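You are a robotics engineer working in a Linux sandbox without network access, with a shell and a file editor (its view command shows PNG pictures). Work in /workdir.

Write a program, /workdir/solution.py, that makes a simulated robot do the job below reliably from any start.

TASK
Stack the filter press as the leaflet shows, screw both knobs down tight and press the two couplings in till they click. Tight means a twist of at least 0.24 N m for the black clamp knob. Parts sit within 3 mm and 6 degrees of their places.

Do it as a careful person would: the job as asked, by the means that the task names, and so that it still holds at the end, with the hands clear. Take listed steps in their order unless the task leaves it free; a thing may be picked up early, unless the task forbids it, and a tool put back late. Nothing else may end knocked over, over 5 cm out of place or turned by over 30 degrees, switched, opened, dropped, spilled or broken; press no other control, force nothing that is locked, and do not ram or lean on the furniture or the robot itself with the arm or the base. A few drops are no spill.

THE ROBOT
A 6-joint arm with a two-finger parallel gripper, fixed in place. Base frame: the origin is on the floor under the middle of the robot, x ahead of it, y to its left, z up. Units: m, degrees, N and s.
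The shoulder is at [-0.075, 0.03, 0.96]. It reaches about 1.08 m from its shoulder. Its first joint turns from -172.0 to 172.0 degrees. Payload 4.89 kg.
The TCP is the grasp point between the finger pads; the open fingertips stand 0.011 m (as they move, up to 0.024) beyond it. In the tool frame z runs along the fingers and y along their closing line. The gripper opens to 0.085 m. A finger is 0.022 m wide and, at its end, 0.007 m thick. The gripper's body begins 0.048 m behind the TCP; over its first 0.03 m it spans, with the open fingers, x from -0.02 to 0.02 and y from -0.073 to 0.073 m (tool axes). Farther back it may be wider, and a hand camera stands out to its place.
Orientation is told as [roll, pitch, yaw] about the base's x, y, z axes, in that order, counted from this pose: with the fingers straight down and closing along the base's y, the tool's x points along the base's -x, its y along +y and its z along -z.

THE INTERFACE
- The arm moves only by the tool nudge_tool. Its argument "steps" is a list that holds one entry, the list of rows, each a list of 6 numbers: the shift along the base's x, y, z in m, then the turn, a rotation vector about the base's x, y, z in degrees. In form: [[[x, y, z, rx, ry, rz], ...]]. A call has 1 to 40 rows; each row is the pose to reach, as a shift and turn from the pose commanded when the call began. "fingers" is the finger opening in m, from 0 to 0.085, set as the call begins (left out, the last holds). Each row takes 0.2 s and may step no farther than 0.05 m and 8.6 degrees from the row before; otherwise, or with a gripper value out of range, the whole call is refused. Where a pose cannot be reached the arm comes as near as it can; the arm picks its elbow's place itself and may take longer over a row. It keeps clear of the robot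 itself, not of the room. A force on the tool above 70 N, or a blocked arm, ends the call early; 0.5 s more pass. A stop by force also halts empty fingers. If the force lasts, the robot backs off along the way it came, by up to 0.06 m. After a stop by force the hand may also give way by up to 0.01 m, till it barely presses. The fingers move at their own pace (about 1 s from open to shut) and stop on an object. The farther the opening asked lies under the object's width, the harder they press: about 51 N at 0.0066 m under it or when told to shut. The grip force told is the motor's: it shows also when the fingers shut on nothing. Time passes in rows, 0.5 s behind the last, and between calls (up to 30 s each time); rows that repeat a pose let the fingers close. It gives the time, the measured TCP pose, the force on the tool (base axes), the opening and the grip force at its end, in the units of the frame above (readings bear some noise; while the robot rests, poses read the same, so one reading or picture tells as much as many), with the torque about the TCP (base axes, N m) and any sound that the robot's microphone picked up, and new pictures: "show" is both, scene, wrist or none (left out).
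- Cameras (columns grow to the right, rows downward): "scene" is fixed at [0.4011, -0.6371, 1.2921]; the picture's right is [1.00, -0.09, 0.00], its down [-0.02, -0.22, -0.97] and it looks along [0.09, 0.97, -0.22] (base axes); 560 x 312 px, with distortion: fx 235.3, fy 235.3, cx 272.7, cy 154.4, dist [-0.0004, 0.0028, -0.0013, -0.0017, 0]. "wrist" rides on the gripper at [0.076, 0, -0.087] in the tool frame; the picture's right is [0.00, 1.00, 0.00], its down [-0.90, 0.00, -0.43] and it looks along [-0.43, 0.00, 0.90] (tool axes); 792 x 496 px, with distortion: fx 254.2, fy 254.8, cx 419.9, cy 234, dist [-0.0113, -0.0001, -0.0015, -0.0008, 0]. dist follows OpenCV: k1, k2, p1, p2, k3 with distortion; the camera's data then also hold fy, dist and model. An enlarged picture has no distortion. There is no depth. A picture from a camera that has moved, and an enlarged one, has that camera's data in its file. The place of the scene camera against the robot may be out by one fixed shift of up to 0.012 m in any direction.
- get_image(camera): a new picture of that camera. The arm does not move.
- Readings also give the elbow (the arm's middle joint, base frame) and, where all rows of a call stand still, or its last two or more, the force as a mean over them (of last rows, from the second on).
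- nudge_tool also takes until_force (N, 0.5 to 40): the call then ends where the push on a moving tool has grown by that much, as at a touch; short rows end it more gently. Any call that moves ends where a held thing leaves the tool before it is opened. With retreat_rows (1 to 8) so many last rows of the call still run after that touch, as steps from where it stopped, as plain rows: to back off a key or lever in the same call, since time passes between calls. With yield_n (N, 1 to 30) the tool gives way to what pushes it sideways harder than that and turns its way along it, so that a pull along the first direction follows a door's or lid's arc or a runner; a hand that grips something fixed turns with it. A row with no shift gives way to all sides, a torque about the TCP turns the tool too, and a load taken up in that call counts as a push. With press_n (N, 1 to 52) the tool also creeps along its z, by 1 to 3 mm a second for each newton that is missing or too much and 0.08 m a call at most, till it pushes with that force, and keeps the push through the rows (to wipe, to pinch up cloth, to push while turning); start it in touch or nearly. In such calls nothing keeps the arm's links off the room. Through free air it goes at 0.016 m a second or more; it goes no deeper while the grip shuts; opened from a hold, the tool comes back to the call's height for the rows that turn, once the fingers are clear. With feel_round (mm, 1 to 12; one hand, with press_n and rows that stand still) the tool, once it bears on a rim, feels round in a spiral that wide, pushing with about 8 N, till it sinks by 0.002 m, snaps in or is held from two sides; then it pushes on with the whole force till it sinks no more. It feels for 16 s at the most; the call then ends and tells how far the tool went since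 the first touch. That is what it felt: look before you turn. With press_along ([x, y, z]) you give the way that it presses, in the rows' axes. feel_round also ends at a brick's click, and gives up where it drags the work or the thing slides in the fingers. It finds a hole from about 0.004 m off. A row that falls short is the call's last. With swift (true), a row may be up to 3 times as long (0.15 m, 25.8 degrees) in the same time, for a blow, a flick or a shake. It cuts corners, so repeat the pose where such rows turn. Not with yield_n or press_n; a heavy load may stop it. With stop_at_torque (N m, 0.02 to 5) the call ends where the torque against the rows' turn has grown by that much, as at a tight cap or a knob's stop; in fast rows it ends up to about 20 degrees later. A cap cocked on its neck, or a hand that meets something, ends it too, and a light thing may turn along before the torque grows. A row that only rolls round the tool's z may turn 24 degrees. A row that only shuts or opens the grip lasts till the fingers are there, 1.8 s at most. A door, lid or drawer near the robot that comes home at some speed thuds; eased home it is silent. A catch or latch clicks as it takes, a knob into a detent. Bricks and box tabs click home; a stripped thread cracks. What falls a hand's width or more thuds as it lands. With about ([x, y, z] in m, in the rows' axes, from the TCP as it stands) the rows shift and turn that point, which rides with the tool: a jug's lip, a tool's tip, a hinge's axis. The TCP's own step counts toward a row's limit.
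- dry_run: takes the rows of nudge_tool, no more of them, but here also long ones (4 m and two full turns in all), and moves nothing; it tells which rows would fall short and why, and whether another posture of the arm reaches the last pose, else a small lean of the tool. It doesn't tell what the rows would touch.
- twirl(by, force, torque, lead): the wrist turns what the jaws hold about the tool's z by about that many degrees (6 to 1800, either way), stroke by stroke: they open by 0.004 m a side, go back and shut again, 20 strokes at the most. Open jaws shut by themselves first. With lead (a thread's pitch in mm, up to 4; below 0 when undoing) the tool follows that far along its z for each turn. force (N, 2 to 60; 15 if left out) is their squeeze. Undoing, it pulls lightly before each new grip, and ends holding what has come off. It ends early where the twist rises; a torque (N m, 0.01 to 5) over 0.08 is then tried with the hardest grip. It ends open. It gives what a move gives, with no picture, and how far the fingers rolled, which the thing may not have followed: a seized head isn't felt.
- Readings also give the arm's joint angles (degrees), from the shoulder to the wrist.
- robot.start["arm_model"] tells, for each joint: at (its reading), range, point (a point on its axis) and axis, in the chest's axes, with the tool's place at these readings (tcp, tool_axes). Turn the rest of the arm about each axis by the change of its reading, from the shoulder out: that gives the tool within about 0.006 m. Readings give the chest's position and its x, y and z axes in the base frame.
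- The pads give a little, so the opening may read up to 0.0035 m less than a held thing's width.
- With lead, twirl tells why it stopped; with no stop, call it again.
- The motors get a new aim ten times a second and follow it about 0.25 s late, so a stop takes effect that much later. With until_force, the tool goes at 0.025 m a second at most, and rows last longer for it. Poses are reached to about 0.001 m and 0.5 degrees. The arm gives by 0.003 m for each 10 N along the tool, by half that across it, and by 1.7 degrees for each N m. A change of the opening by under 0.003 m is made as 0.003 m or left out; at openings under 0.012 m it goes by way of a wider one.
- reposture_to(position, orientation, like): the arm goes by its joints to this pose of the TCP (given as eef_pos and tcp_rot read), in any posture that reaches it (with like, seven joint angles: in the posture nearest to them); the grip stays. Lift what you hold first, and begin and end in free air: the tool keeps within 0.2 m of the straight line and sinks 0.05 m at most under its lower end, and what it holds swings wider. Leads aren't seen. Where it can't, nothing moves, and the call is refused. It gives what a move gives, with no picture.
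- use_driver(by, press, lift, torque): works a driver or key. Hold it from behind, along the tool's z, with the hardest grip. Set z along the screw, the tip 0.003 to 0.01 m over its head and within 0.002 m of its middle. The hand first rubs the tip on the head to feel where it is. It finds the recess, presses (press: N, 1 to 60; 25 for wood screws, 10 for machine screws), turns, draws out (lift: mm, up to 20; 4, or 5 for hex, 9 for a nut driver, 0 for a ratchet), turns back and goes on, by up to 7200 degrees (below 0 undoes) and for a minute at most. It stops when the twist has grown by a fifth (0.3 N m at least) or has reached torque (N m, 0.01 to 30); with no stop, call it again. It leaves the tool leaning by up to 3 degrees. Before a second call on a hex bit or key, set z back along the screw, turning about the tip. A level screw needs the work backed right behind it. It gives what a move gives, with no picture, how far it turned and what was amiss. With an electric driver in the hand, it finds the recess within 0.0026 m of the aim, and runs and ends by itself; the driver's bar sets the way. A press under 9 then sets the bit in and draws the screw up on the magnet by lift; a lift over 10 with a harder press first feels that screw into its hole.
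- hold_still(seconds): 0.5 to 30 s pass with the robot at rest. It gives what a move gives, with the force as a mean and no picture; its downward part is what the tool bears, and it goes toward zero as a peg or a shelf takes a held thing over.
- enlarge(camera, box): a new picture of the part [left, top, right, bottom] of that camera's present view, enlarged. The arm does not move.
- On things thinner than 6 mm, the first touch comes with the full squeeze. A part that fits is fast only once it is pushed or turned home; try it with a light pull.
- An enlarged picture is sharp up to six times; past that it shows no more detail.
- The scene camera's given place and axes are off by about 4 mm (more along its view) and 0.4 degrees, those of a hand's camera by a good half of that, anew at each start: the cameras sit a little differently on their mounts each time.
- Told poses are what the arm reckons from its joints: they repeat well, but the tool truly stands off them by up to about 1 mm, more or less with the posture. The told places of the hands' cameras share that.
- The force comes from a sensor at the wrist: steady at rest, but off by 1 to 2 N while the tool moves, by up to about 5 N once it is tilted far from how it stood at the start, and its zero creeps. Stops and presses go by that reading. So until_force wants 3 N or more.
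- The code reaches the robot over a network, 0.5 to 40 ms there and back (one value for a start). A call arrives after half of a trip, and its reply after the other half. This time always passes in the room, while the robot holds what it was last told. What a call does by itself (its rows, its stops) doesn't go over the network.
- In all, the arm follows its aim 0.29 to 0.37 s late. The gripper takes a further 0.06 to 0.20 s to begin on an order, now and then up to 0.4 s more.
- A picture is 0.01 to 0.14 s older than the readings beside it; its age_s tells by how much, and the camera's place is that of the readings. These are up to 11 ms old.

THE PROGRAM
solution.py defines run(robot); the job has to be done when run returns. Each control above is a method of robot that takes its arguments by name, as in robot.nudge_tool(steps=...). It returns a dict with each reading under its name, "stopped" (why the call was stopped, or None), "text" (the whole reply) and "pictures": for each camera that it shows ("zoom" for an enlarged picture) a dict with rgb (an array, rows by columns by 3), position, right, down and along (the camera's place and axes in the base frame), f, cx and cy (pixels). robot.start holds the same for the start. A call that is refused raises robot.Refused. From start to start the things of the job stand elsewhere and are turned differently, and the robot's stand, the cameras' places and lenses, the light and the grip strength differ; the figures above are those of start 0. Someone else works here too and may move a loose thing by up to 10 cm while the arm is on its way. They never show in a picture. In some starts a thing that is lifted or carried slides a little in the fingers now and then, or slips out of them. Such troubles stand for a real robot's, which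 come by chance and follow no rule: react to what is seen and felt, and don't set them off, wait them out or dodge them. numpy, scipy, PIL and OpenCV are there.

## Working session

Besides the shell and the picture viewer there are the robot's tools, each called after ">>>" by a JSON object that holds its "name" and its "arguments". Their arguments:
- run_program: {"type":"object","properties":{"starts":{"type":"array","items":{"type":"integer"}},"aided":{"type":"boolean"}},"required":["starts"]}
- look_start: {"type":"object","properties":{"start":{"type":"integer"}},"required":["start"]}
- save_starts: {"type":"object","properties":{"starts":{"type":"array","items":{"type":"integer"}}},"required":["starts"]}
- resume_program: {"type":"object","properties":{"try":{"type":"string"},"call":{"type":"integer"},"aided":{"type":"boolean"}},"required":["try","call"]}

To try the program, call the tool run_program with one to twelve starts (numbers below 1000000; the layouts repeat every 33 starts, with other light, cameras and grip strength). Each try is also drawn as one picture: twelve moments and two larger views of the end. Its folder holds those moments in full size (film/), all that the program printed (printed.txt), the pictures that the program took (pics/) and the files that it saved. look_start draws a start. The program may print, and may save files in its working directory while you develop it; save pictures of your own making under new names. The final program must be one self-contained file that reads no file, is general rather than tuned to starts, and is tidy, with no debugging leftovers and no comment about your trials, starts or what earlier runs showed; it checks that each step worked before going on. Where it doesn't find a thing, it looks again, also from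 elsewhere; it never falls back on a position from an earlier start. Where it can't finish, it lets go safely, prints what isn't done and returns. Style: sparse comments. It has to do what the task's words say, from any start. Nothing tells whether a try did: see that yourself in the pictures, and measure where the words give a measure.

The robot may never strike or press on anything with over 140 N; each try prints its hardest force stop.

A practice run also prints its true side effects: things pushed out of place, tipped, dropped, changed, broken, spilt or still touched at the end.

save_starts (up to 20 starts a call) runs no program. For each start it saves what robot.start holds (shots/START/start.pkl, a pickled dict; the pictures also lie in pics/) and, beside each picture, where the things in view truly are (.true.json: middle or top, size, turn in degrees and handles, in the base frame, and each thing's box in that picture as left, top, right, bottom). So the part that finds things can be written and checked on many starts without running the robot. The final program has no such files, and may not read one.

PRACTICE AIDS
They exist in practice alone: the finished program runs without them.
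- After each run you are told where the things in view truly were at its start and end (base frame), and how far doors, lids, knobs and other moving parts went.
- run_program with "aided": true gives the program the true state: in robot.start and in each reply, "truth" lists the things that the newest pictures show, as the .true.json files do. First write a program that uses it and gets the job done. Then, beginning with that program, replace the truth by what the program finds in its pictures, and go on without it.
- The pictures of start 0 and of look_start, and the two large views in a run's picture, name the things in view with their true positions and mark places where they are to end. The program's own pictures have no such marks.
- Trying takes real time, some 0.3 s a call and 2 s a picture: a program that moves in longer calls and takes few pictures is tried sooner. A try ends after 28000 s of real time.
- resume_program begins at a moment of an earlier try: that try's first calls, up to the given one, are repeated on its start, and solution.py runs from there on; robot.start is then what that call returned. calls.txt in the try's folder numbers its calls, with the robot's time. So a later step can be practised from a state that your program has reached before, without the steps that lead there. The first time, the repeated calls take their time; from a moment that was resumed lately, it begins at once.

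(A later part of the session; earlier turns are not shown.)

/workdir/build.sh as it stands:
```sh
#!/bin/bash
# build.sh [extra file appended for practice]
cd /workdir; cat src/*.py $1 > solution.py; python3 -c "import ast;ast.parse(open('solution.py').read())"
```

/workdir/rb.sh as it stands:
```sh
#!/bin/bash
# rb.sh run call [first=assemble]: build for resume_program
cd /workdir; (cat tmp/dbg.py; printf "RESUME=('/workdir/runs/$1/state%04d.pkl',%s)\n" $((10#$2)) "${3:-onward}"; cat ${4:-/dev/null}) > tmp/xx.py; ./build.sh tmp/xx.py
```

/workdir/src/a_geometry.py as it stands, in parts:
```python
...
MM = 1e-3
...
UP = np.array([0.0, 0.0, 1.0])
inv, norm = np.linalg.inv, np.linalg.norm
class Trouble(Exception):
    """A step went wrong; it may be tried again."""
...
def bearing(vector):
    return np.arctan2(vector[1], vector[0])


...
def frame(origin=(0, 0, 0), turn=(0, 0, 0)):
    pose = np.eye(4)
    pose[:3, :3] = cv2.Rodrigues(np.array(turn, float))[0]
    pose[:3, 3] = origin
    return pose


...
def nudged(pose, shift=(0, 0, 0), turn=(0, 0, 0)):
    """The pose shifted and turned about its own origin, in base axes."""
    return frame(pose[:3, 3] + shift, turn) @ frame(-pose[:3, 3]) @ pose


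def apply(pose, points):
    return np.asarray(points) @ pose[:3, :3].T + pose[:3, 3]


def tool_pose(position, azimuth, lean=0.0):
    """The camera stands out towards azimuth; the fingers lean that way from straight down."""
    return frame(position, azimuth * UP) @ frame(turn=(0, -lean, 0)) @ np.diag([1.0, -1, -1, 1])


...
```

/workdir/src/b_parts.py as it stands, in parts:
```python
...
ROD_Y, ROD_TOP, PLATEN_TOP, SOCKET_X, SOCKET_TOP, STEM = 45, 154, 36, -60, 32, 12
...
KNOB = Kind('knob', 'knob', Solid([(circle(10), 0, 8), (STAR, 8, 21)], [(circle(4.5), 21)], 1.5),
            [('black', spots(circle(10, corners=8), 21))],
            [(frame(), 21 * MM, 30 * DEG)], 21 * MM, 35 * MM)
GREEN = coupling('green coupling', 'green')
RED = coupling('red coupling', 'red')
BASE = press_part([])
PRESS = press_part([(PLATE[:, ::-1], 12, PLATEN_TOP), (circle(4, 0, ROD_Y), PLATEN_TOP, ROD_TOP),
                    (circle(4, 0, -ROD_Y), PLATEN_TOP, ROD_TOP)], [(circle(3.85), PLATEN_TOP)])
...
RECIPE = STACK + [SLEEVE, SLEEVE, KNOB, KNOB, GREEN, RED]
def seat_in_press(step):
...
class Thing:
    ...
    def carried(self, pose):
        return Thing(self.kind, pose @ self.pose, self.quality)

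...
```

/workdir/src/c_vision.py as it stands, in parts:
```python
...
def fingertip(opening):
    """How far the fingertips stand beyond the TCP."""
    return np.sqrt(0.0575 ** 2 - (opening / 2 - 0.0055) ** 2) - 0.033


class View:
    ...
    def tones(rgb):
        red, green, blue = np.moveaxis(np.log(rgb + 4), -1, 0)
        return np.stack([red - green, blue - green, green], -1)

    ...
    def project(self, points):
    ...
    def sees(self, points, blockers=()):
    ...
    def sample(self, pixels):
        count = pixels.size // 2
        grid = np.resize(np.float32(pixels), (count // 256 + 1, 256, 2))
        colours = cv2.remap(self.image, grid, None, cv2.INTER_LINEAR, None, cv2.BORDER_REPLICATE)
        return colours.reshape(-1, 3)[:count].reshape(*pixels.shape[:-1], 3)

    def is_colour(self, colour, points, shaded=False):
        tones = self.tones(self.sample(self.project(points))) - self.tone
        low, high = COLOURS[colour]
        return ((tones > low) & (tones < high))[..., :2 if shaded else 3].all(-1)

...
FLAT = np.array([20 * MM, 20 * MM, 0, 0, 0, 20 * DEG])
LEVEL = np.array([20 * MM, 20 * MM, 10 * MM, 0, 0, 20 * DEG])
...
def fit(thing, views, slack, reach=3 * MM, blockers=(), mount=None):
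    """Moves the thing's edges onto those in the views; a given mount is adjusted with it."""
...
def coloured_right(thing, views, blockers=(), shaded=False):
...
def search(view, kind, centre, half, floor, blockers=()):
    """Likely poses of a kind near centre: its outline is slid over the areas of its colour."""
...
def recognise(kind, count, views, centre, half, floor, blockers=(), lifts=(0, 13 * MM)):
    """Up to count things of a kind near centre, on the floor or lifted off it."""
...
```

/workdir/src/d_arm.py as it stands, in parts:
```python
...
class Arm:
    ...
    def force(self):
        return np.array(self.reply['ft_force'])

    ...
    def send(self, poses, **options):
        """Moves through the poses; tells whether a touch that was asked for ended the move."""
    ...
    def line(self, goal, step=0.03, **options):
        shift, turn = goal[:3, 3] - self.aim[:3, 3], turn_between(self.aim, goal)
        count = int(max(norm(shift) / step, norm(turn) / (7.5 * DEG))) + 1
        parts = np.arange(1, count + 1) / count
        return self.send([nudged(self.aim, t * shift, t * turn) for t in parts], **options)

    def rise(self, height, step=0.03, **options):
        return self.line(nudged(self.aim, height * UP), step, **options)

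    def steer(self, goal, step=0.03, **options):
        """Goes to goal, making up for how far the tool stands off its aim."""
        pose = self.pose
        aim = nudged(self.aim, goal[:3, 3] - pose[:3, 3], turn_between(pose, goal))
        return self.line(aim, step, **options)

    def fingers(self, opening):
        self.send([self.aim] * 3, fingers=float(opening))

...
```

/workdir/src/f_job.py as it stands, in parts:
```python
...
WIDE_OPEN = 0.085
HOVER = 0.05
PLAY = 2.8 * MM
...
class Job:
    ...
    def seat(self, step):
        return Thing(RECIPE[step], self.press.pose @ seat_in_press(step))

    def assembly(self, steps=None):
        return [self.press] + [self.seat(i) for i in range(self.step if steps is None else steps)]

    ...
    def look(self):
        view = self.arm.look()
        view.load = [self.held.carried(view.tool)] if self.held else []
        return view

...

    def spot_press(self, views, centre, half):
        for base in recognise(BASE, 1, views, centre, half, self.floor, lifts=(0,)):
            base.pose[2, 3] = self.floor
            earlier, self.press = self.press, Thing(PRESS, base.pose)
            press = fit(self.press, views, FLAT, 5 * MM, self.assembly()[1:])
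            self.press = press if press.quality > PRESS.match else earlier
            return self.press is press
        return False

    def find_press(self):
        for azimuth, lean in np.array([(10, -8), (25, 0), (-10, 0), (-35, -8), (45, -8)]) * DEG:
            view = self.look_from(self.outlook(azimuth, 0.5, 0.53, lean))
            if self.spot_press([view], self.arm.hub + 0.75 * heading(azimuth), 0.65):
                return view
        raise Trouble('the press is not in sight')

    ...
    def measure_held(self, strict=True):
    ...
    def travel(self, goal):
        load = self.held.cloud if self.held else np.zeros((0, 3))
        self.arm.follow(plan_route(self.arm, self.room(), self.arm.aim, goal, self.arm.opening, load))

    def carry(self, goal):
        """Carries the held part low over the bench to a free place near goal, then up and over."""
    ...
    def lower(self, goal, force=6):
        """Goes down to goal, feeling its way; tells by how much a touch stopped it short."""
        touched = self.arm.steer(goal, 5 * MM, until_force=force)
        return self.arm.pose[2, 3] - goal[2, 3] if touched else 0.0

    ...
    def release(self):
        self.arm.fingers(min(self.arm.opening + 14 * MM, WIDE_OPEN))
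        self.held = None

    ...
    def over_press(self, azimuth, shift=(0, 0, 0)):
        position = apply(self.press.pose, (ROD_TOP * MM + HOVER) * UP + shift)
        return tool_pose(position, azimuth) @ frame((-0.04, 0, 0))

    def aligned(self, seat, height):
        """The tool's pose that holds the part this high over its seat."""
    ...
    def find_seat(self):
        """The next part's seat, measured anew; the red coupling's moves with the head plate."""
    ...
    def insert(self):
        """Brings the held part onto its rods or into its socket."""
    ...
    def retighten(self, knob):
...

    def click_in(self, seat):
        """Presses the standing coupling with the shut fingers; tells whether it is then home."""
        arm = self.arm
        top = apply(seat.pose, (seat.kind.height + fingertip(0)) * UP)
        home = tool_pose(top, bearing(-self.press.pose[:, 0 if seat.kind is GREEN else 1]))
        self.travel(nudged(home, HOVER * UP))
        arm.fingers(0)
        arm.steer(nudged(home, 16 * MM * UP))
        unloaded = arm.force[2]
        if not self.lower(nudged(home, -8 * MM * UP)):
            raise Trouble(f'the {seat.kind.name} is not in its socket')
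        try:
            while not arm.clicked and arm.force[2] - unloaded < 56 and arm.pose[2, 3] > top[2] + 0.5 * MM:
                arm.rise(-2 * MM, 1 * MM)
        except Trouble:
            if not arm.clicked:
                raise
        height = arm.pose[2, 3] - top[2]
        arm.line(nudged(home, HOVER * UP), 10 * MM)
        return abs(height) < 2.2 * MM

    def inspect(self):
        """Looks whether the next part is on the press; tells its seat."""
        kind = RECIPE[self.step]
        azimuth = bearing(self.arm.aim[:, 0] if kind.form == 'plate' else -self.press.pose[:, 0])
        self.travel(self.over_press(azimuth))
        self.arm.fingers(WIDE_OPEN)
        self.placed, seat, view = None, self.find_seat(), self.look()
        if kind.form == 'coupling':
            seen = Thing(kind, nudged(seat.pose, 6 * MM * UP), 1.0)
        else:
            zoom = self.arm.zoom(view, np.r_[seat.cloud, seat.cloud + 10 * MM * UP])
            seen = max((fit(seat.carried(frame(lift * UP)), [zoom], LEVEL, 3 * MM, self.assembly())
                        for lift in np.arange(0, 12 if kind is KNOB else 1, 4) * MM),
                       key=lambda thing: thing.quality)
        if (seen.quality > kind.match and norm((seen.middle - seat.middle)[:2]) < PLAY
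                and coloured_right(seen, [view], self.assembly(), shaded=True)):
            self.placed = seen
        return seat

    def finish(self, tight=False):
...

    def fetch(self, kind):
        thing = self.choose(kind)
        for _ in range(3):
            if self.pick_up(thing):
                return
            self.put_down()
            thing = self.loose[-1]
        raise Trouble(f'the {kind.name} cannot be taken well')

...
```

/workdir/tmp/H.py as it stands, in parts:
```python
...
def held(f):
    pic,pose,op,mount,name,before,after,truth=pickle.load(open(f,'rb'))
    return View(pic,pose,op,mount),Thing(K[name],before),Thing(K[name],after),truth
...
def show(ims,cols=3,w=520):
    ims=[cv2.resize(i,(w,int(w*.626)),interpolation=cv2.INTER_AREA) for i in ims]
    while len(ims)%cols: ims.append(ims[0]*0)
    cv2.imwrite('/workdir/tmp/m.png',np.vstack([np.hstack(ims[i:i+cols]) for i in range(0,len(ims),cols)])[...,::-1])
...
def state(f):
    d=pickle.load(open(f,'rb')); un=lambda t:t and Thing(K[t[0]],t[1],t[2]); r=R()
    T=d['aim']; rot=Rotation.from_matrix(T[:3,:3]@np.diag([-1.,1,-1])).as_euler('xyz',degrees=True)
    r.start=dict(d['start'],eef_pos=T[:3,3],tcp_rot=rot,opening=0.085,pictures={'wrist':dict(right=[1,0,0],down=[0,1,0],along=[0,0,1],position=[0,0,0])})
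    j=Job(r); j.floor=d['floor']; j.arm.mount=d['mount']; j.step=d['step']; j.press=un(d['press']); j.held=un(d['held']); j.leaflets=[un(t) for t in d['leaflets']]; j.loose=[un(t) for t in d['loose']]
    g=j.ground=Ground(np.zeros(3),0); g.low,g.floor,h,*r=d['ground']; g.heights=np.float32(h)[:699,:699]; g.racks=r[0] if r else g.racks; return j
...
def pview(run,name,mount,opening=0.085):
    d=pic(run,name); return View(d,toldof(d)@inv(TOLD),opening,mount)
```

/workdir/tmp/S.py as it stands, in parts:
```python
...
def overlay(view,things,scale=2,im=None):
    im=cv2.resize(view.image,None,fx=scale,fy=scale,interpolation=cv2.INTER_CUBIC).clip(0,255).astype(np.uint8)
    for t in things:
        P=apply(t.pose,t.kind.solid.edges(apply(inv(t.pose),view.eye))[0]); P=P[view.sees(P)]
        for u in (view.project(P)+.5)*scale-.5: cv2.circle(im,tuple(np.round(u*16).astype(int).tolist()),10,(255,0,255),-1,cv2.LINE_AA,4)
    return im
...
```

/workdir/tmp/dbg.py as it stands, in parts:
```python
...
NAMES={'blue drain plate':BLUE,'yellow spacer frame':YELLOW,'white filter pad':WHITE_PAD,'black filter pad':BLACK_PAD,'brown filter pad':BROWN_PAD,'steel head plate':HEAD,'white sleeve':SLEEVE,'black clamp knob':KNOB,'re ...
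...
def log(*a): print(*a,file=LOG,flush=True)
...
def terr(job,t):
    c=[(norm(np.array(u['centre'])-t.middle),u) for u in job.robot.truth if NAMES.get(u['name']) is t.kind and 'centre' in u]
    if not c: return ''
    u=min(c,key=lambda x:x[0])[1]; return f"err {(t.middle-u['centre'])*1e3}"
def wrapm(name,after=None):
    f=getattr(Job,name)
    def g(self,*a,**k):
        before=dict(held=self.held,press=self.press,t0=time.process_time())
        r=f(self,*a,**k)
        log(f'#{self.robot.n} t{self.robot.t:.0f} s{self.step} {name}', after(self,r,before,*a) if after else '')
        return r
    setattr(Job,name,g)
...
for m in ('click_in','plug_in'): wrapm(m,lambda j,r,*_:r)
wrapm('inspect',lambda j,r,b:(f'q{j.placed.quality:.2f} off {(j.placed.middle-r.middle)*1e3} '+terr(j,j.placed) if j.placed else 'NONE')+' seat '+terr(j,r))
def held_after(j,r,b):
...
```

```bash
cd /workdir; cut -c1-250 runs/025_start2/log.txt
```

```text
--- #389 fit_next 14 green coupling
#393   measure green coupling q0.62 d=[ 0.05 -0.64  0.  ] r=[ 0.   -0.    0.84] err [-0.48 -0.2   0.04]
#396 t978 s14 lower short 0.0 F=[-0.3  0.2  0. ] d=[ 0.42  0.06 -0.64] r=[-0.09 -0.05 -0.13]
#400 t982 s14 measure_held green coupling q0.65 d=[-0.07  0.49 -0.29] r=[-0.   -0.08 -0.03] err [-0.01  0.21  0.46]
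#400 t982 s14 pick_up green coupling direct=False opening=0.0164 F=29.6 lean=0
#403 t984 s14 measure_held green coupling q0.63 d=[-0.17 -0.06  0.27] r=[ 0.   -0.1  -0.09] err [ 0.24 -0.1   0.32]
#404 t987 s14 lower short 0.0 F=[-0.6 -0.2  2.8] d=[-0.41 -0.34  1.23] r=[-0.06 -0.07  0.05]
#406 t990 s14 put_down 
#410   measure green coupling q0.67 d=[-0.18 -0.59  0.  ] r=[-0.   0.   0.2] err [-0.34 -0.67 -0.4 ]
#413 t1000 s14 lower short 0.0 F=[ 1.2 -1.6  0.1] d=[ 0.32 -0.26  0.68] r=[-0.12 -0.03  0.17]
#417 t1004 s14 measure_held green coupling q0.76 d=[ 0.73  0.04 -0.99] r=[-0.07  0.04  0.18] err [ 0.48 -0.61  0.8 ]
#417 t1004 s14 pick_up green coupling direct=True opening=0.0164 F=28.1 lean=45
#421 t1013 s14 measure_held green coupling q0.80 d=[ 0.01  0.02 -0.03] r=[-0.03  0.16  0.11] err [-0.67  0.49  0.09]
      #425 nudge_tool stop=stopped in row 4: the force on the tool changed by as much as was aske [] p=[0.6444, -0.1588, 0.8052] F=[-0.7, -1.0, 3.5] open=0.0164 
#425 t1019 s14 lower short 5.0 F=[-0.7 -1.   3.5] d=[-0.47 -0.05  4.96] r=[-0.25 -0.1   0.01]
      #426 nudge_tool stop=stopped in row 3: it sank and bears again, or is held from two sides;  [] p=[0.6423, -0.1596, 0.7989] F=[0.7, -0.8, 4.4] open=0.0164 
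#426 t1029 s14 plug_in True
#426 t1029 s14 insert 
#432   measure press q0.80 d=[0.02 0.2  0.  ] r=[ 0.    0.   -0.08] 
#433 t1041 s14 inspect NONE seat err [ 1.16  1.24 -5.4 ]
TROUBLE the green coupling is not in its place
--- #433 take_stock 14 green coupling
#448 t1066 s14 survey cpu 7 leaflets [0.83] loose 1/2 red0.70
   UNKNOWN {'name': 'green outlet coupling', 'centre': [0.662, -0.16, 0.788], 'size': [0.017, 0.017, 0.046], 'yaw': 165.0, 'tilt': 2}
#452   measure press q0.75 d=[0.47 1.01 0.  ] r=[ 0.   0.  -0.5] 
#453 t1079 s14 inspect NONE seat err [ 1.27  1.05 -5.4 ]
--- #453 fit_next 14 green coupling
TROUBLE no green coupling is in sight and within reach
--- #453 take_stock 14 green coupling
#468 t1103 s14 survey cpu 7 leaflets [0.81] loose 1/2 red0.69
   UNKNOWN {'name': 'green outlet coupling', 'centre': [0.662, -0.16, 0.788], 'size': [0.017, 0.017, 0.046], 'yaw': 165.0, 'tilt': 2}
#472   measure press q0.81 d=[0.4  1.08 0.  ] r=[ 0.    0.   -0.18] 
#473 t1115 s14 inspect NONE seat err [ 1.02  1.18 -5.4 ]
--- #473 fit_next 14 green coupling
TROUBLE no green coupling is in sight and within reach
--- #473 take_stock 14 green coupling
#488 t1140 s14 survey cpu 6 leaflets [0.93] loose 1/2 red0.71
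   UNKNOWN {'name': 'green outlet coupling', 'centre': [0.662, -0.16, 0.788], 'size': [0.017, 0.017, 0.046], 'yaw': 165.0, 'tilt': 2}
#492   measure press q0.81 d=[ 0.12 -0.4   0.  ] r=[ 0.    0.   -0.68] 
#493 t1154 s14 inspect NONE seat err [ 1.22  0.8  -5.4 ]
--- #493 fit_next 14 green coupling
TROUBLE no green coupling is in sight and within reach
--- #493 take_stock 14 green coupling
TROUBLE the press is not where it was
--- #512 take_stock 14 green coupling
#527 t1216 s14 survey cpu 7 leaflets [0.82] loose 1/2 red0.71
   UNKNOWN {'name': 'green outlet coupling', 'centre': [0.662, -0.16, 0.788], 'size': [0.017, 0.017, 0.046], 'yaw': 165.0, 'tilt': 2}
#531   measure press q0.79 d=[0.12 0.7  0.  ] r=[0.   0.   0.12] 
#532 t1228 s14 inspect NONE seat err [ 0.95  1.05 -5.4 ]
--- #532 fit_next 14 green coupling
TROUBLE no green coupling is in sight and within reach
--- #532 take_stock 14 green coupling
#547 t1253 s14 survey cpu 6 leaflets [0.94] loose 1/2 red0.70
   UNKNOWN {'name': 'green outlet coupling', 'centre': [0.662, -0.16, 0.788], 'size': [0.017, 0.017, 0.046], 'yaw': 165.0, 'tilt': 2}
#551   measure press q0.78 d=[ 0.42 -0.43  0.  ] r=[ 0.    0.   -0.73] 
#552 t1266 s14 inspect NONE seat err [ 1.49  0.82 -5.4 ]
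--- #552 fit_next 14 green coupling
TROUBLE no green coupling is in sight and within reach
end 556 1273.1 237.96562123298645
```

```bash
cd /workdir; ls runs/025_start2/pics | grep png | tr '\n' ' '; cat > tmp/t13.py <<'E'
import sys; sys.path.insert(0,'/workdir/tmp')
from H import *
run='025_start2'; j=state(f'runs/{run}/state0433.pkl')
names=sorted(f.split('/')[-1][:-4] for f in glob.glob(f'runs/{run}/pics/*wrist.png'))
v=pview(run,sys.argv[1],j.arm.mount); s=Thing(GREEN,nudged(j.seat(14).pose,6*MM*UP))
print(v.tone)
for c,p in GREEN.probes:
    p=apply(s.pose,p); print(v.sees(p,j.assembly()),v.is_colour(c,p,True)); print((v.tones(v.sample(v.project(p)))-v.tone).round(2), v.sample(v.project(p)).round())
E
OMP_NUM_THREADS=1 python3 tmp/t13.py 477_wrist
```

```text
435_zoom.png 438_wrist.png 439_zoom.png 445_wrist.png 446_zoom.png 448_wrist.png 449_zoom.png 455_wrist.png 456_zoom.png 462_wrist.png 463_zoom.png 466_wrist.png 467_zoom.png 478_wrist.png 479_zoom.png 480_wrist.png 485_wrist.png 487_wrist.png 489_wrist.png 491_wrist.png 493_wrist.png 495_wrist.png 499_wrist.png 500_zoom.png 501_wrist.png 506_wrist.png 508_wrist.png 510_wrist.png 512_wrist.png 514_wrist.png 516_wrist.png 519_wrist.png 520_zoom.png 521_wrist.png 526_wrist.png 528_wrist.png 530_wrist.png 532_wrist.png 535_wrist.png 537_wrist.png 540_wrist.png 541_zoom.png 542_wrist.png 547_wrist.png 549_wrist.png 551_wrist.png 553_wrist.png 555_wrist.png 557_wrist.png 559_wrist.png 561_wrist.png 567_wrist.png 569_wrist.png 571_wrist.png 573_wrist.png 575_wrist.png 577_wrist.png 580_wrist.png 581_zoom.png 582_wrist.png 587_wrist.png 589_wrist.png 591_wrist.png 593_wrist.png 595_wrist.png 597_wrist.png 601_wrist.png 602_zoom.png 603_wrist.png Traceback (most recent call last):
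  File "/workdir/tmp/t13.py", line 5, in <module>
    v=pview(run,sys.argv[1],j.arm.mount); s=Thing(GREEN,nudged(j.seat(14).pose,6*MM*UP))
  File "/workdir/tmp/H.py", line 32, in pview
    d=pic(run,name); return View(d,toldof(d)@inv(TOLD),opening,mount)
  File "/workdir/tmp/H.py", line 29, in pic
    d=json.load(open(f'/workdir/runs/{run}/pics/{name}.json')); d['rgb']=np.array(Image.open(f'/workdir/runs/{run}/pics/{name}.png').convert('RGB')); return d
                ~~~~^^^^^^^^^^^^^^^^^^^^^^^^^^^^^^^^^^^^^^^^^
FileNotFoundError: [Errno 2] No such file or directory: '/workdir/runs/025_start2/pics/477_wrist.json'
```

```bash
cd /workdir; export OMP_NUM_THREADS=1; python3 tmp/t13.py 480_wrist; cat > tmp/t14.py <<'E'
import sys; sys.path.insert(0,'/workdir/tmp')
from H import *
run='025_start2'; j=state(f'runs/{run}/state0493.pkl'); p0=j.press
vs=[pview(run,f'{n}_wrist',j.arm.mount) for n in (547,549,551,553,555,557)]
for v in vs:
    g=search(v,BASE,p0.middle,0.25,j.floor); print(v.tone,[(round(float(t.quality),2),round(norm(t.middle-p0.middle)*1e3)) for t in g])
b=fit(Thing(BASE,p0.pose),vs,LEVEL,10*MM); print(b.quality,coloured_right(b,vs)); b=fit(p0,vs,FLAT,5*MM,j.assembly()[1:]); print(b.quality)
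print([(t.quality,t.middle-p0.middle) for t in recognise(BASE,1,vs,p0.middle,0.25,j.floor,lifts=(0,))])
show([overlay(v,[b],1) for v in vs],3,520)
E
python3 tmp/t14.py
```

```text
[-0.1543 -0.1463  4.9277]
[ True  True  True  True  True  True  True  True] [ True False False False False False False  True]
[[-0.2  -0.23 -0.7 ]
 [-0.05 -0.1  -0.56]
 [-0.03 -0.06 -0.07]
 [-0.14 -0.15 -0.04]
 [-0.11 -0.14 -0.14]
 [-0.14 -0.15 -0.09]
 [-0.13 -0.16 -0.27]
 [-0.21 -0.23 -0.47]] [[ 44.  65.  43.]
 [ 60.  75.  57.]
 [103. 125. 101.]
 [ 95. 129.  95.]
 [ 88. 115.  86.]
 [ 90. 122.  89.]
 [ 76. 102.  74.]
 [ 56.  82.  55.]]
[ True  True  True  True  True  True] [ True False  True False False  True]
[[-0.17 -0.21 -0.93]
 [-0.12 -0.17 -0.46]
 [-0.16 -0.17 -0.11]
 [-0.04 -0.11 -0.61]
 [ 0.   -0.09 -0.7 ]
 [-0.14 -0.16 -0.24]] [[ 36.  51.  34.]
 [ 62.  83.  59.]
 [ 86. 119.  85.]
 [ 58.  71.  54.]
 [ 55.  65.  50.]
 [ 76. 104.  76.]]
[-0.1447 -0.1329  5.1255] [(0.46, 4), (0.25, 210), (0.24, 147), (0.15, 235)]
[-0.1466 -0.1352  5.0321] [(0.52, 1), (0.36, 111), (0.36, 205), (0.35, 205), (0.3, 75), (0.29, 201)]
[-0.1466 -0.1355  5.0308] [(0.42, 8), (0.41, 5), (0.37, 38), (0.37, 37), (0.36, 201), (0.36, 199)]
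[-0.1565 -0.1508  4.8379] [(0.32, 248), (0.23, 236), (0.23, 297), (0.22, 47), (0.21, 250), (0.2, 265)]
[-0.1559 -0.1519  4.8291] [(0.43, 2), (0.32, 202), (0.28, 307), (0.28, 146), (0.28, 243), (0.26, 256)]
[-0.1425 -0.1332  5.1688] [(0.48, 293), (0.48, 265), (0.35, 241), (0.35, 237), (0.34, 209), (0.34, 262)]
0.647184604419102 True
0.6287001287001287
[(np.float64(0.6486101211689237), array([-0.0013, -0.0001,  0.0029]))]
```

```bash
cd /workdir; export OMP_NUM_THREADS=1; cat >> tmp/t14.py <<'E'
print(j.spot_press(vs,p0.middle,0.25),j.press.quality, j.floor)
for f in sorted(glob.glob(f'runs/{run}/state*')): print(f,state(f).press.quality)
print([ (v.tool[:3,3]) for v in vs])
E
python3 tmp/t14.py | tail -18; sed -n 535,565p runs/025_start2/calls.txt
```

```text
[-0.1466 -0.1352  5.0321] [(0.52, 1), (0.36, 111), (0.36, 205), (0.35, 205), (0.3, 75), (0.29, 201)]
[-0.1466 -0.1355  5.0308] [(0.42, 8), (0.41, 5), (0.37, 38), (0.37, 37), (0.36, 201), (0.36, 199)]
[-0.1565 -0.1508  4.8379] [(0.32, 248), (0.23, 236), (0.23, 297), (0.22, 47), (0.21, 250), (0.2, 265)]
[-0.1559 -0.1519  4.8291] [(0.43, 2), (0.32, 202), (0.28, 307), (0.28, 146), (0.28, 243), (0.26, 256)]
[-0.1425 -0.1332  5.1688] [(0.48, 293), (0.48, 265), (0.35, 241), (0.35, 237), (0.34, 209), (0.34, 262)]
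0.647184604419102 True
0.6287001287001287
[(np.float64(0.6486101211689237), array([-0.0013, -0.0001,  0.0029]))]
True 0.6309362279511533 0.7395958861290579
runs/025_start2/state0389.pkl 0.7629310344827587
runs/025_start2/state0433.pkl 0.7961165048543689
runs/025_start2/state0453.pkl 0.75
runs/025_start2/state0473.pkl 0.8125
runs/025_start2/state0493.pkl 0.815
runs/025_start2/state0512.pkl 0.6840731070496083
runs/025_start2/state0532.pkl 0.7874396135265701
runs/025_start2/state0552.pkl 0.783068783068783
[array([ 0.473 , -0.3176,  1.0592]), array([ 0.5664, -0.1229,  1.0598]), array([0.5659, 0.1203, 1.0597]), array([0.8058, 0.1506, 1.0604]), array([ 0.7995, -0.1788,  1.0601]), array([ 0.6789, -0.4427,  1.0601])]
535 1233.0 s nudge_tool
536 1238.1 s nudge_tool
537 1238.1 s get_image
538 1240.9 s nudge_tool
539 1240.9 s get_image
540 1243.8 s nudge_tool
541 1243.9 s get_image
542 1246.8 s nudge_tool
543 1246.9 s get_image
544 1250.2 s nudge_tool
545 1250.2 s get_image
546 1253.4 s nudge_tool
547 1253.4 s get_image
548 1264.7 s nudge_tool
549 1266.2 s nudge_tool
550 1266.2 s get_image
551 1266.3 s enlarge
552 1266.3 s get_image
553 1268.1 s nudge_tool
554 1269.6 s nudge_tool
555 1270.8 s nudge_tool
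556 1273.1 s nudge_tool
```

View /workdir/tmp/m.png

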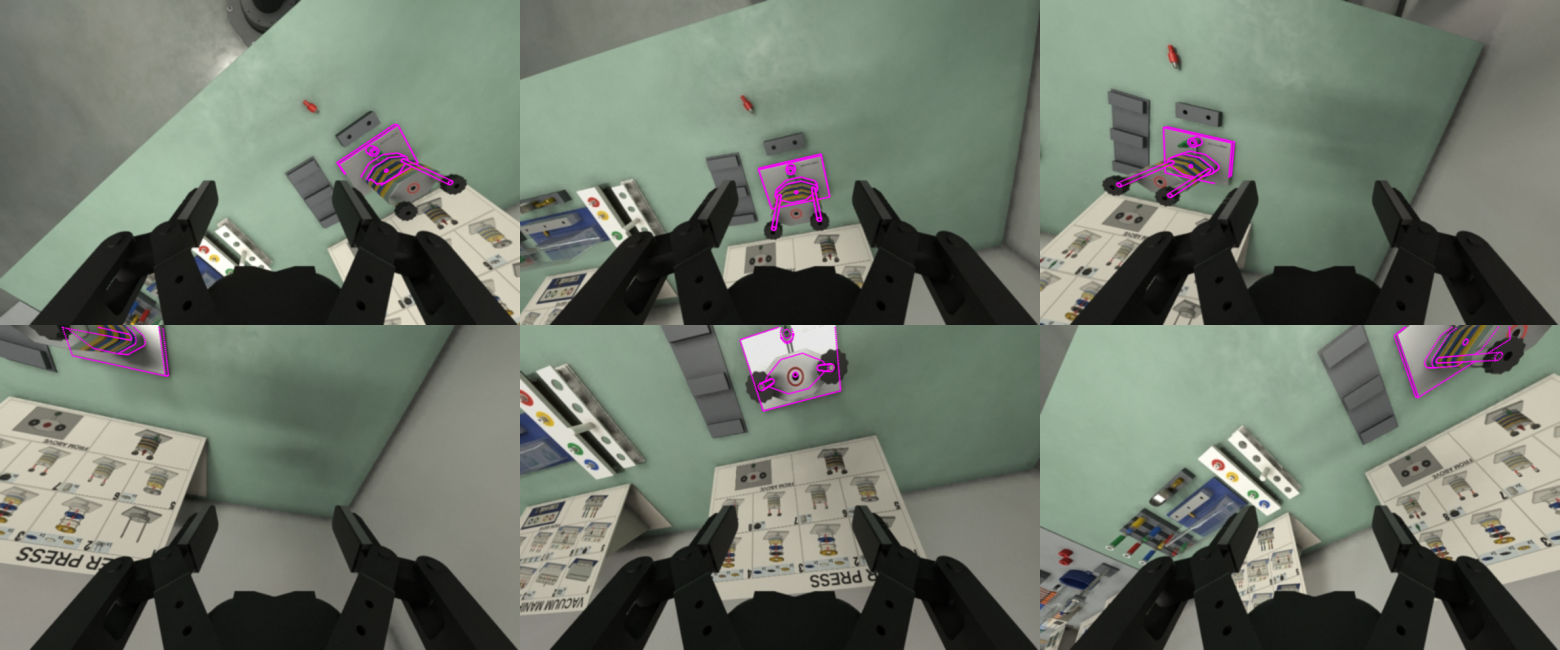

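```bash
cd /workdir; python3 - <<'E'
s=open('src/f_job.py').read()
def rep(a,b,new):
    global s
    i=s.index(a); j=s.index(b,i) if b else len(s)
    s=s[:i]+new+s[j:]
rep("    def spot_press(self","    def find_press",'''    def spot_press(self, views, centre, half):
        def fitted(pose):
            pose = nudged(pose, (self.floor - pose[2, 3]) * UP)
            stack = [Thing(RECIPE[i], pose @ seat_in_press(i)) for i in range(self.step)]
            return fit(Thing(PRESS, pose), views, FLAT, 10 * MM, stack)

        found = [fitted(self.press.pose)] if self.press else []
        if not found or found[0].quality < 0.6:
            found += [fitted(base.pose) for base in recognise(BASE, 3, views, centre, half, self.floor, lifts=(0,))]
        found = [press for press in found if press.quality > PRESS.match]
        self.press = max(found, key=lambda press: press.quality, default=self.press)
        return bool(found)

''')
rep("    def click_in(self, seat):","    def fetch",'''    def click_in(self, seat):
        """Presses a coupling with the shut fingers; tells how far it then stands out, if it is there."""
        arm = self.arm
        top = apply(seat.pose, (seat.kind.height + fingertip(0)) * UP)
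        home = tool_pose(top, bearing(-self.press.pose[:, 0 if seat.kind is GREEN else 1]))
        self.travel(nudged(home, HOVER * UP))
        arm.fingers(0)
        arm.steer(nudged(home, 16 * MM * UP))
        unloaded, height = arm.force[2], None
        if self.lower(nudged(home, -8 * MM * UP)):
            try:
                while not arm.clicked and arm.force[2] - unloaded < 56 and arm.pose[2, 3] > top[2] + 0.5 * MM:
                    arm.rise(-2 * MM, 1 * MM)
            except Trouble:
                if not arm.clicked:
                    raise
            height = arm.pose[2, 3] - top[2]
        arm.line(nudged(home, HOVER * UP), 10 * MM)
        return height

    def sight(self, seat):
        """The part as it is seen over its seat, or None."""
        view, kind = self.look(), seat.kind
        zoom = self.arm.zoom(view, np.r_[seat.cloud, seat.cloud + 10 * MM * UP])
        seen = max((fit(seat.carried(frame(lift * UP)), [zoom], LEVEL, 3 * MM, self.assembly())
                    for lift in np.arange(0, 12 if kind is KNOB else 1, 4) * MM), key=lambda thing: thing.quality)
        if (seen.quality > kind.match and norm((seen.middle - seat.middle)[:2]) < PLAY
                and coloured_right(seen, [view], self.assembly(), shaded=True)):
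            return seen
        return None

    def finish(self, tight=False):
        """Sees the part on the press home; tells whether there is one."""
        kind = RECIPE[self.step]
        azimuth = bearing(self.arm.aim[:, 0] if kind.form == 'plate' else -self.press.pose[:, 0])
        for _ in range(3):
            self.travel(self.over_press(azimuth))
            self.arm.fingers(WIDE_OPEN)
            self.placed, seat = None, self.find_seat()
            if kind.form == 'coupling':
                self.placed = seat.carried(frame(STEM * MM * UP))
                height = self.click_in(seat)
            else:
                self.placed = self.sight(seat)
                height = self.placed and (self.placed.middle - seat.middle)[2]
            if height is None or abs(height) < PLAY and (tight or kind is not KNOB):
                self.step, self.placed = self.step + (height is not None), None
                return height is not None
            if kind is KNOB:
                self.retighten(self.placed)
                tight = True
        raise Trouble(f'the {kind.name} does not come home')

''')
open('src/f_job.py','w').write(s)
s=open('tmp/dbg.py').read()
i=s.index("wrapm('inspect'"); j=s.index("\n",i)
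s=s[:i]+"wrapm('sight',lambda j,r,b,seat:(f'q{r.quality:.2f} off {(r.middle-seat.middle)*1e3} '+terr(j,r) if r else 'NONE')+' seat '+terr(j,seat))"+s[j:]
open('tmp/dbg.py','w').write(s)
E
./rb.sh 022_start2 389
```

```text
(no output)
```

>>> {"name": "resume_program", "arguments": {"try": "022_start2", "call": 389, "aided": true}}

```text
start 2: the program ran to its end; ended at 1697 s after 352 calls; force stops 0; side effects: none; picture: runs/026_start2/film.png
truly, at the start (base frame, m): blue drain plate middle [0.491, -0.125, 0.745], turned 109.0 degrees; white filter pad middle [0.699, -0.336, 0.756], turned -94.0 degrees; yellow spacer frame middle [0.455, 0.151, 0.745], turned -5.0 degrees; blue drain plate middle [0.479, 0.006, 0.745], turned 176.0 degrees; black filter pad middle [0.789, -0.342, 0.756], turned -94.0 degrees; yellow spacer frame middle [0.667, 0.165, 0.745], turned -95.0 degrees; blue drain plate middle [0.793, 0.009, 0.745], turned -118.0 degrees; brown filter pad middle [0.61, -0.33, 0.756], turned -94.0 degrees; yellow spacer frame middle [0.854, 0.149, 0.745], turned 176.0 degrees; steel head plate middle [0.603, -0.491, 0.747], turned 99.0 degrees; white sleeve middle [0.529, -0.262, 0.751], turned 174.0 degrees; white sleeve middle [0.668, -0.474, 0.751], turned -35.0 degrees; black clamp knob middle [0.839, -0.207, 0.75], turned -168.0 degrees; black clamp knob middle [0.721, -0.48, 0.75], turned 21.0 degrees; red inlet coupling middle [0.486, -0.22, 0.748], turned -73.0 degrees; green outlet coupling middle [0.698, 0.054, 0.748], turned 32.0 degrees
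truly, at the end (base frame, m): blue drain plate middle [0.723, -0.159, 0.805], turned 90.0 degrees; yellow spacer frame middle [0.723, -0.16, 0.819], turned -90.0 degrees; blue drain plate middle [0.723, -0.16, 0.781], turned 90.0 degrees; black filter pad middle [0.723, -0.16, 0.812], turned -90.0 degrees; yellow spacer frame middle [0.723, -0.16, 0.843], turned 90.0 degrees; blue drain plate middle [0.724, -0.16, 0.829], turned 90.0 degrees; yellow spacer frame middle [0.723, -0.16, 0.795], turned 90.0 degrees; steel head plate middle [0.724, -0.16, 0.855], turned 90.0 degrees; white sleeve middle [0.724, -0.115, 0.873], turned -157.0 degrees; white sleeve middle [0.723, -0.205, 0.872], turned -6.0 degrees; black clamp knob middle [0.723, -0.205, 0.894], turned 92.0 degrees; black clamp knob middle [0.723, -0.115, 0.894], turned 63.0 degrees; red inlet coupling middle [0.724, -0.16, 0.873], turned -47.0 degrees; green outlet coupling middle [0.663, -0.16, 0.783], turned 164.0 degrees; filter press base middle [0.711, -0.16, 0.817], turned -90.0 degrees; coupling block middle [0.598, -0.16, 0.749], turned -90.0 degrees
Trouble: the red coupling is not in its place
Trouble: the red coupling is not where it was
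Trouble: the red coupling is not in the fingers as it should be
Trouble: the red coupling is not where it was
```

```bash
cd /workdir; cut -c1-200 runs/026_start2/log.txt | grep -v "lower short"
```

```text
--- #389 fit_next 14 green coupling
#393   measure green coupling q0.62 d=[ 0.11 -0.52  0.  ] r=[ 0.   -0.    0.79] err [-0.45 -0.1   0.04]
#400 t982 s14 measure_held green coupling q0.68 d=[-0.04 -0.12 -0.23] r=[-0.   -0.2   0.37] err [ 0.15 -0.17 -0.25]
#400 t982 s14 pick_up green coupling direct=False opening=0.0164 F=29.6 lean=0
#403 t984 s14 measure_held green coupling q0.64 d=[-0.19 -0.07  0.31] r=[ 0.   -0.15 -0.1 ] err [-0.13 -0.21 -0.1 ]
#406 t990 s14 put_down 
#410   measure green coupling q0.71 d=[ 0.23 -0.22  0.  ] r=[-0.    0.    0.15] err [ 0.06 -0.33 -0.4 ]
#417 t1004 s14 measure_held green coupling q0.75 d=[ 0.67  0.14 -0.79] r=[-0.07  0.17  0.15] err [ 0.27 -0.71  0.46]
#417 t1004 s14 pick_up green coupling direct=True opening=0.0164 F=28.1 lean=45
#421 t1013 s14 measure_held green coupling q0.79 d=[ 0.07  0.01 -0.05] r=[-0.02  0.24  0.04] err [-0.97 -0.21  0.2 ]
      #425 nudge_tool stop=stopped in row 4: the force on the tool changed by as much as was aske [] p=[0.6444, -0.1591, 0.8047] F=[-2.2, -1.3, 3.3] open=0.0164 
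      #426 nudge_tool stop=stopped in row 3: it sank and bears again, or is held from two sides;  [] p=[0.6425, -0.1594, 0.7977] F=[1.2, -1.2, 4.3] open=0.0164 
#426 t1032 s14 plug_in True
#426 t1032 s14 insert 
#432   measure press q0.84 d=[-0.05 -0.13  0.  ] r=[ 0.    0.   -0.02] 
      #436 nudge_tool stop=stopped in row 5: the force on the tool changed by as much as was aske [] p=[0.6642, -0.1593, 0.8345] F=[0.6, -0.8, 0.5] open=0.0 
      #444 nudge_tool stop=None ['heard: snap'] p=[0.6649, -0.1597, 0.8292] F=[0.7, 0.9, 22.0] open=0.0 
#445 t1067 s14 click_in -0.0006322382140746541
--- #445 fit_next 15 red coupling
#450   measure red coupling q0.63 d=[-0.23  0.38  0.  ] r=[0.   0.   0.56] err [-1.18  0.19  0.04]
#457 t1085 s15 measure_held red coupling q0.79 d=[ 0.87  0.12 -0.59] r=[-0.03  0.09  0.05] err [0.05 0.13 0.34]
#457 t1085 s15 pick_up red coupling direct=True opening=0.0164 F=28.5 lean=45
#462 t1097 s15 measure_held red coupling q0.76 d=[-0.3  -0.    0.31] r=[-0.01  0.14  0.03] err [-0.64  0.58  0.65]
      #466 nudge_tool stop=stopped in row 4: the force on the tool changed by as much as was aske [] p=[0.7044, -0.1598, 0.8945] F=[-0.2, 0.5, 2.7] open=0.0164 
      #467 nudge_tool stop=stopped in row 3: it sank and bears again, or is held from two sides;  [] p=[0.7037, -0.1579, 0.8914] F=[1.4, -0.1, 5.9] open=0.0164 
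#467 t1119 s15 plug_in False
#471   measure press q0.88 d=[-0.08  0.2   0.  ] r=[ 0.    0.   -0.03] 
#472   measure head plate q0.94 d=[ 0.61 -0.14 -1.58] r=[0.   0.   0.39] err [-0.38  0.61 -1.99]
#475 t1130 s15 measure_held red coupling q0.73 d=[1.1  0.02 0.03] r=[-0.02  0.22  0.06] err [-1.24  0.71  0.48]
      #479 nudge_tool stop=stopped in row 4: the force on the tool changed by as much as was aske [] p=[0.7057, -0.1596, 0.8945] F=[0.8, -0.5, 4.6] open=0.0164 
      #480 nudge_tool stop=stopped in row 3: it sank and bears again, or is held from two sides;  [] p=[0.7062, -0.1582, 0.8929] F=[-0.6, -1.2, 4.8] open=0.0164 
#480 t1153 s15 plug_in False
#484   measure press q0.85 d=[ 0.12 -0.06  0.  ] r=[0.   0.   0.07] 
#485   measure head plate q0.97 d=[ 0.42 -0.19 -1.84] r=[0.   0.   0.29] err [-0.45  0.5  -2.24]
#488 t1163 s15 measure_held red coupling q0.67 d=[ 0.4   0.2  -1.68] r=[-0.18  0.02  0.35] err [-2.29 -0.12  0.97]
      #492 nudge_tool stop=stopped in row 3: the force on the tool changed by as much as was aske [] p=[0.7073, -0.1597, 0.8946] F=[0.5, -0.2, 3.9] open=0.0164 
      #493 nudge_tool stop=stopped in row 3: it sank and bears again, or is held from two sides;  [] p=[0.7084, -0.1591, 0.8933] F=[0.4, -2.1, 4.9] open=0.0164 
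#493 t1176 s15 plug_in False
#497   measure press q0.83 d=[ 0.21 -0.4   0.  ] r=[ 0.    0.   -0.09] 
#498   measure head plate q0.95 d=[ 0.46  0.04 -1.61] r=[0.   0.   0.38] err [-0.2   0.33 -2.01]
#501 t1187 s15 measure_held red coupling q0.70 d=[-0.31 -0.09 -0.05] r=[ 0.05  0.41 -0.15] err [-1.46  0.03  0.99]
      #505 nudge_tool stop=stopped in row 3: the force on the tool changed by as much as was aske [] p=[0.707, -0.1593, 0.8959] F=[0.5, -0.7, 2.6] open=0.0164 
#506 t1210 s15 plug_in False
#510   measure press q0.84 d=[-0.36  0.2   0.  ] r=[ 0.    0.   -0.01] 
#511   measure head plate q0.94 d=[ 0.56 -0.14 -1.6 ] r=[0.   0.   0.35] err [-0.45  0.36 -2.  ]
#514 t1220 s15 measure_held red coupling q0.54 d=[ 3.45 -0.06 -0.79] r=[ 0.15  0.14 -0.38] err [-3.82  0.35  1.28]
      #518 nudge_tool stop=stopped in row 4: the force on the tool changed by as much as was aske [] p=[0.7095, -0.1604, 0.897] F=[0.4, -0.1, 4.8] open=0.0164 
      #519 nudge_tool stop=stopped in row 3: it sank and bears again, or is held from two sides;  [] p=[0.7151, -0.1609, 0.8935] F=[0.0, 0.4, 3.9] open=0.0164 
#519 t1242 s15 plug_in True
#519 t1242 s15 insert 
      #520 nudge_tool stop=None ['heard: thud'] p=[0.7152, -0.1602, 0.8935] F=[0.1, 1.7, 2.9] open=0.0296 
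#525   measure press q0.85 d=[0.11 0.17 0.  ] r=[0. 0. 0.] 
#526   measure head plate q0.95 d=[ 0.53 -0.14 -1.65] r=[0.   0.   0.41] err [-0.38  0.53 -2.06]
#531 t1265 s15 click_in None
TROUBLE the red coupling is not in its place
--- #531 take_stock 15 red coupling
#547 t1293 s15 survey cpu 8 leaflets [0.84] loose 1/1 red0.65
--- #547 fit_next 15 red coupling
#551   measure red coupling q0.58 d=[0.76 0.83 0.  ] r=[ 0.    0.   -0.36] err [ 0.42  0.82 -1.46]
#558 t1319 s15 measure_held red coupling q0.71 d=[ 0.77  0.05 -1.06] r=[ 0.01 -0.03  0.26] err [-0.11  0.32  0.51]
#558 t1319 s15 pick_up red coupling direct=False opening=0.0168 F=28.8 lean=0
#561 t1322 s15 measure_held red coupling q0.64 d=[-0.    0.01  0.03] r=[ 0.01 -0.08  0.  ] err [-0.    1.04 -0.01]
#564 t1328 s15 put_down 
#568   measure red coupling NONE
TROUBLE the red coupling is not where it was
--- #568 take_stock 15 red coupling
#584 t1363 s15 survey cpu 5 leaflets [0.91] loose 1/1 red0.67
--- #584 fit_next 15 red coupling
#588   measure red coupling q0.69 d=[0.22 1.29 0.  ] r=[-0.   -0.    0.23] err [ 0.46  0.77 -0.46]
#595 t1385 s15 measure_held red coupling q0.79 d=[ 0.71  0.5  -0.48] r=[ 0.19  0.02 -0.42] err [-0.04  0.72  0.17]
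#595 t1385 s15 pick_up red coupling direct=True opening=0.0164 F=28.1 lean=45
#599 t1396 s15 measure_held red coupling q0.78 d=[-0.33  0.05  0.34] r=[-0.05  0.17  0.11] err [-0.81  0.67  0.16]
      #603 nudge_tool stop=stopped in row 4: the force on the tool changed by as much as was aske [] p=[0.7045, -0.1594, 0.895] F=[-0.4, -0.2, 3.4] open=0.0164 
      #604 nudge_tool stop=stopped in row 3: it sank and bears again, or is held from two sides;  [] p=[0.7045, -0.1581, 0.8933] F=[-0.4, -0.6, 5.3] open=0.0164 
#604 t1417 s15 plug_in False
#608   measure press q0.88 d=[0.82 0.65 0.  ] r=[ 0.    0.   -0.28] 
#609   measure head plate q0.97 d=[ 0.35 -0.16 -1.64] r=[0.   0.   0.31] err [-0.22  0.52 -2.04]
#612 t1428 s15 measure_held red coupling q0.77 d=[-0.56  0.11  0.07] r=[-0.17  0.12  0.41] err [-0.18 -0.15  0.1 ]
      #616 nudge_tool stop=stopped in row 3: the force on the tool changed by as much as was aske [] p=[0.7045, -0.1594, 0.8948] F=[0.2, -0.2, 3.1] open=0.0164 
      #617 nudge_tool stop=stopped in row 3: it sank and bears again, or is held from two sides;  [] p=[0.7029, -0.1577, 0.8921] F=[-0.2, -1.2, 5.5] open=0.0164 
#617 t1447 s15 plug_in False
#621   measure press q0.88 d=[-0.21 -0.08  0.  ] r=[ 0.    0.   -0.06] 
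#622   measure head plate q0.93 d=[ 0.47  0.03 -1.7 ] r=[0.   0.   0.48] err [-0.3   0.63 -2.11]
#625 t1457 s15 measure_held red coupling q0.74 d=[ 0.4   0.04 -0.69] r=[ 0.01  0.17 -0.03] err [-0.72 -0.03  0.21]
      #629 nudge_tool stop=stopped in row 4: the force on the tool changed by as much as was aske [] p=[0.7048, -0.1593, 0.8939] F=[-0.3, 0.0, 5.3] open=0.0164 
      #630 nudge_tool stop=stopped in row 3: it sank and bears again, or is held from two sides;  [] p=[0.7033, -0.1576, 0.8915] F=[0.4, -0.3, 6.3] open=0.0164 
#630 t1475 s15 plug_in False
#634   measure press q0.85 d=[-0.22 -0.24  0.  ] r=[0.   0.   0.11] 
#635   measure head plate q0.95 d=[ 0.55 -0.06 -1.7 ] r=[0.   0.   0.32] err [-0.44  0.3  -2.1 ]
TROUBLE the red coupling is not in the fingers as it should be
--- #638 take_stock 15 red coupling
#652 t1510 s15 survey cpu 6 leaflets [0.9] loose 0/1 
   UNKNOWN {'name': 'red inlet coupling', 'centre': [0.768, -0.294, 1.074], 'size': [0.017, 0.017, 0.046], 'yaw': -74.0, 'tilt': 38}
   UNKNOWN {'name': 'red inlet coupling', 'centre': [0.606, -0.537, 1.074], 'size': [0.017, 0.017, 0.046], 'yaw': -96.0, 'tilt': 38}
#655 t1522 s15 measure_held red coupling q0.74 d=[0. 0. 0.] r=[0. 0. 0.] err [4.1  1.67 1.15]
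      #656 nudge_tool stop=stopped in row 7: the force on the tool changed by as much as was aske [] p=[0.611, -0.5196, 0.7672] F=[1.6, -1.2, -1.3] open=0.0164 
#658 t1528 s15 put_down 
--- #658 fit_next 15 red coupling
#662   measure red coupling NONE
TROUBLE the red coupling is not where it was
--- #662 take_stock 15 red coupling
#678 t1560 s15 survey cpu 8 leaflets [0.82] loose 1/1 red0.60
--- #678 fit_next 15 red coupling
#682   measure red coupling q0.64 d=[ 2.07 -0.08  0.  ] r=[-0.   -0.   -0.47] err [ 0.43  0.69 -0.46]
#689 t1584 s15 measure_held red coupling q0.80 d=[ 0.39 -0.21 -0.7 ] r=[ 0.02 -0.02 -0.06] err [ 0.8   0.29 -0.19]
#689 t1584 s15 pick_up red coupling direct=True opening=0.0164 F=27.1 lean=45
#693 t1596 s15 measure_held red coupling q0.78 d=[ 0.06 -0.01 -0.1 ] r=[-0.02  0.1   0.02] err [-0.81  0.25  0.79]
      #697 nudge_tool stop=stopped in row 4: the force on the tool changed by as much as was aske [] p=[0.7054, -0.1607, 0.8954] F=[0.5, 0.8, 4.4] open=0.0164 
      #698 nudge_tool stop=stopped in row 3: it sank and bears again, or is held from two sides;  [] p=[0.7038, -0.1594, 0.8915] F=[1.0, 0.7, 5.6] open=0.0164 
#698 t1612 s15 plug_in False
#702   measure press q0.91 d=[0.85 1.03 0.  ] r=[ 0.    0.   -0.24] 
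#703   measure head plate q0.96 d=[ 0.38 -0.17 -1.54] r=[0.   0.   0.35] err [-0.14  0.5  -1.95]
#706 t1623 s15 measure_held red coupling q0.78 d=[-0.13 -0.03  0.01] r=[ 0.01  0.21 -0.06] err [-1.24 -0.22  0.54]
      #710 nudge_tool stop=stopped in row 4: the force on the tool changed by as much as was aske [] p=[0.7057, -0.1592, 0.8942] F=[-0.3, -0.9, 3.6] open=0.0164 
      #711 nudge_tool stop=stopped in row 3: it sank and bears again, or is held from two sides;  [] p=[0.705, -0.1586, 0.8873] F=[-0.3, -0.6, 5.7] open=0.0164 
#711 t1646 s15 plug_in True
#711 t1646 s15 insert 
#717   measure press q0.84 d=[-0.19 -0.15  0.  ] r=[0.   0.   0.03] 
#718   measure head plate q0.78 d=[ 0.52  0.06 -1.79] r=[0.   0.   0.38] err [-0.19  0.58 -2.2 ]
      #722 nudge_tool stop=stopped in row 5: the force on the tool changed by as much as was aske [] p=[0.7237, -0.1599, 0.9246] F=[-0.1, -0.4, 1.7] open=0.0 
      #736 nudge_tool stop=None ['heard: snap'] p=[0.724, -0.16, 0.9186] F=[-7.9, 1.5, 45.8] open=0.0 
#737 t1690 s15 click_in -0.001232238214074699
end 741 1696.7 1016.2317409515381
```

```bash
cd /workdir; cat > tmp/x.py <<'E'
def first(j):
    global VERBOSE
    arm=j.arm
    for kind in (GREEN,RED):
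        j.fetch(kind)
        arm.fingers(0.008)
        seat=j.seat(j.step)
        j.carry(j.aligned(seat,0.032)); j.measure_held()
        for g in (0.02,0.016): arm.steer(j.aligned(seat,g),5*MM)
        def tr(): 
            r=j.robot.get_image(camera='wrist'); return [(u['centre'],u.get('tilt')) for u in j.robot.truth if NAMES.get(u['name']) is kind]
        def st(w): 
            t=j.held.carried(arm.pose); log(w,'tip',(t.pose[:3,3]-seat.pose[:3,3])*1e3,'F',arm.force-f0,'T',arm.reply['torque'],arm.reply['tcp_rot'],tr())
        arm.send([arm.aim]*2); f0=arm.force; st('free')
        j.lower(j.aligned(seat,0.005),4); st('touch')
        for i in range(14):
            f=arm.force-f0
            if f[2]>(26 if kind is RED else 12): break
            arm.line(nudged(arm.aim,np.r_[f[:2]*0.15*MM,-1.2*MM])); st('push')
        arm.steer(arm.pose); arm.aim=arm.pose; arm.send([arm.aim]*2); st('relax')
        j.placed=j.held.carried(arm.pose); j.release(); log('open',tr())
        arm.line(arm.aim @ frame((0, 0, -0.04)), 10 * MM); log('away',tr())
        VERBOSE=True; j.click_in(seat); VERBOSE=False; log('clicked',tr())
        j.step+=1; j.placed=None
RESUME=(RESUME[0],first)
E
./rb.sh 022_start2 389 onward tmp/x.py
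```

```text
(no output)
```

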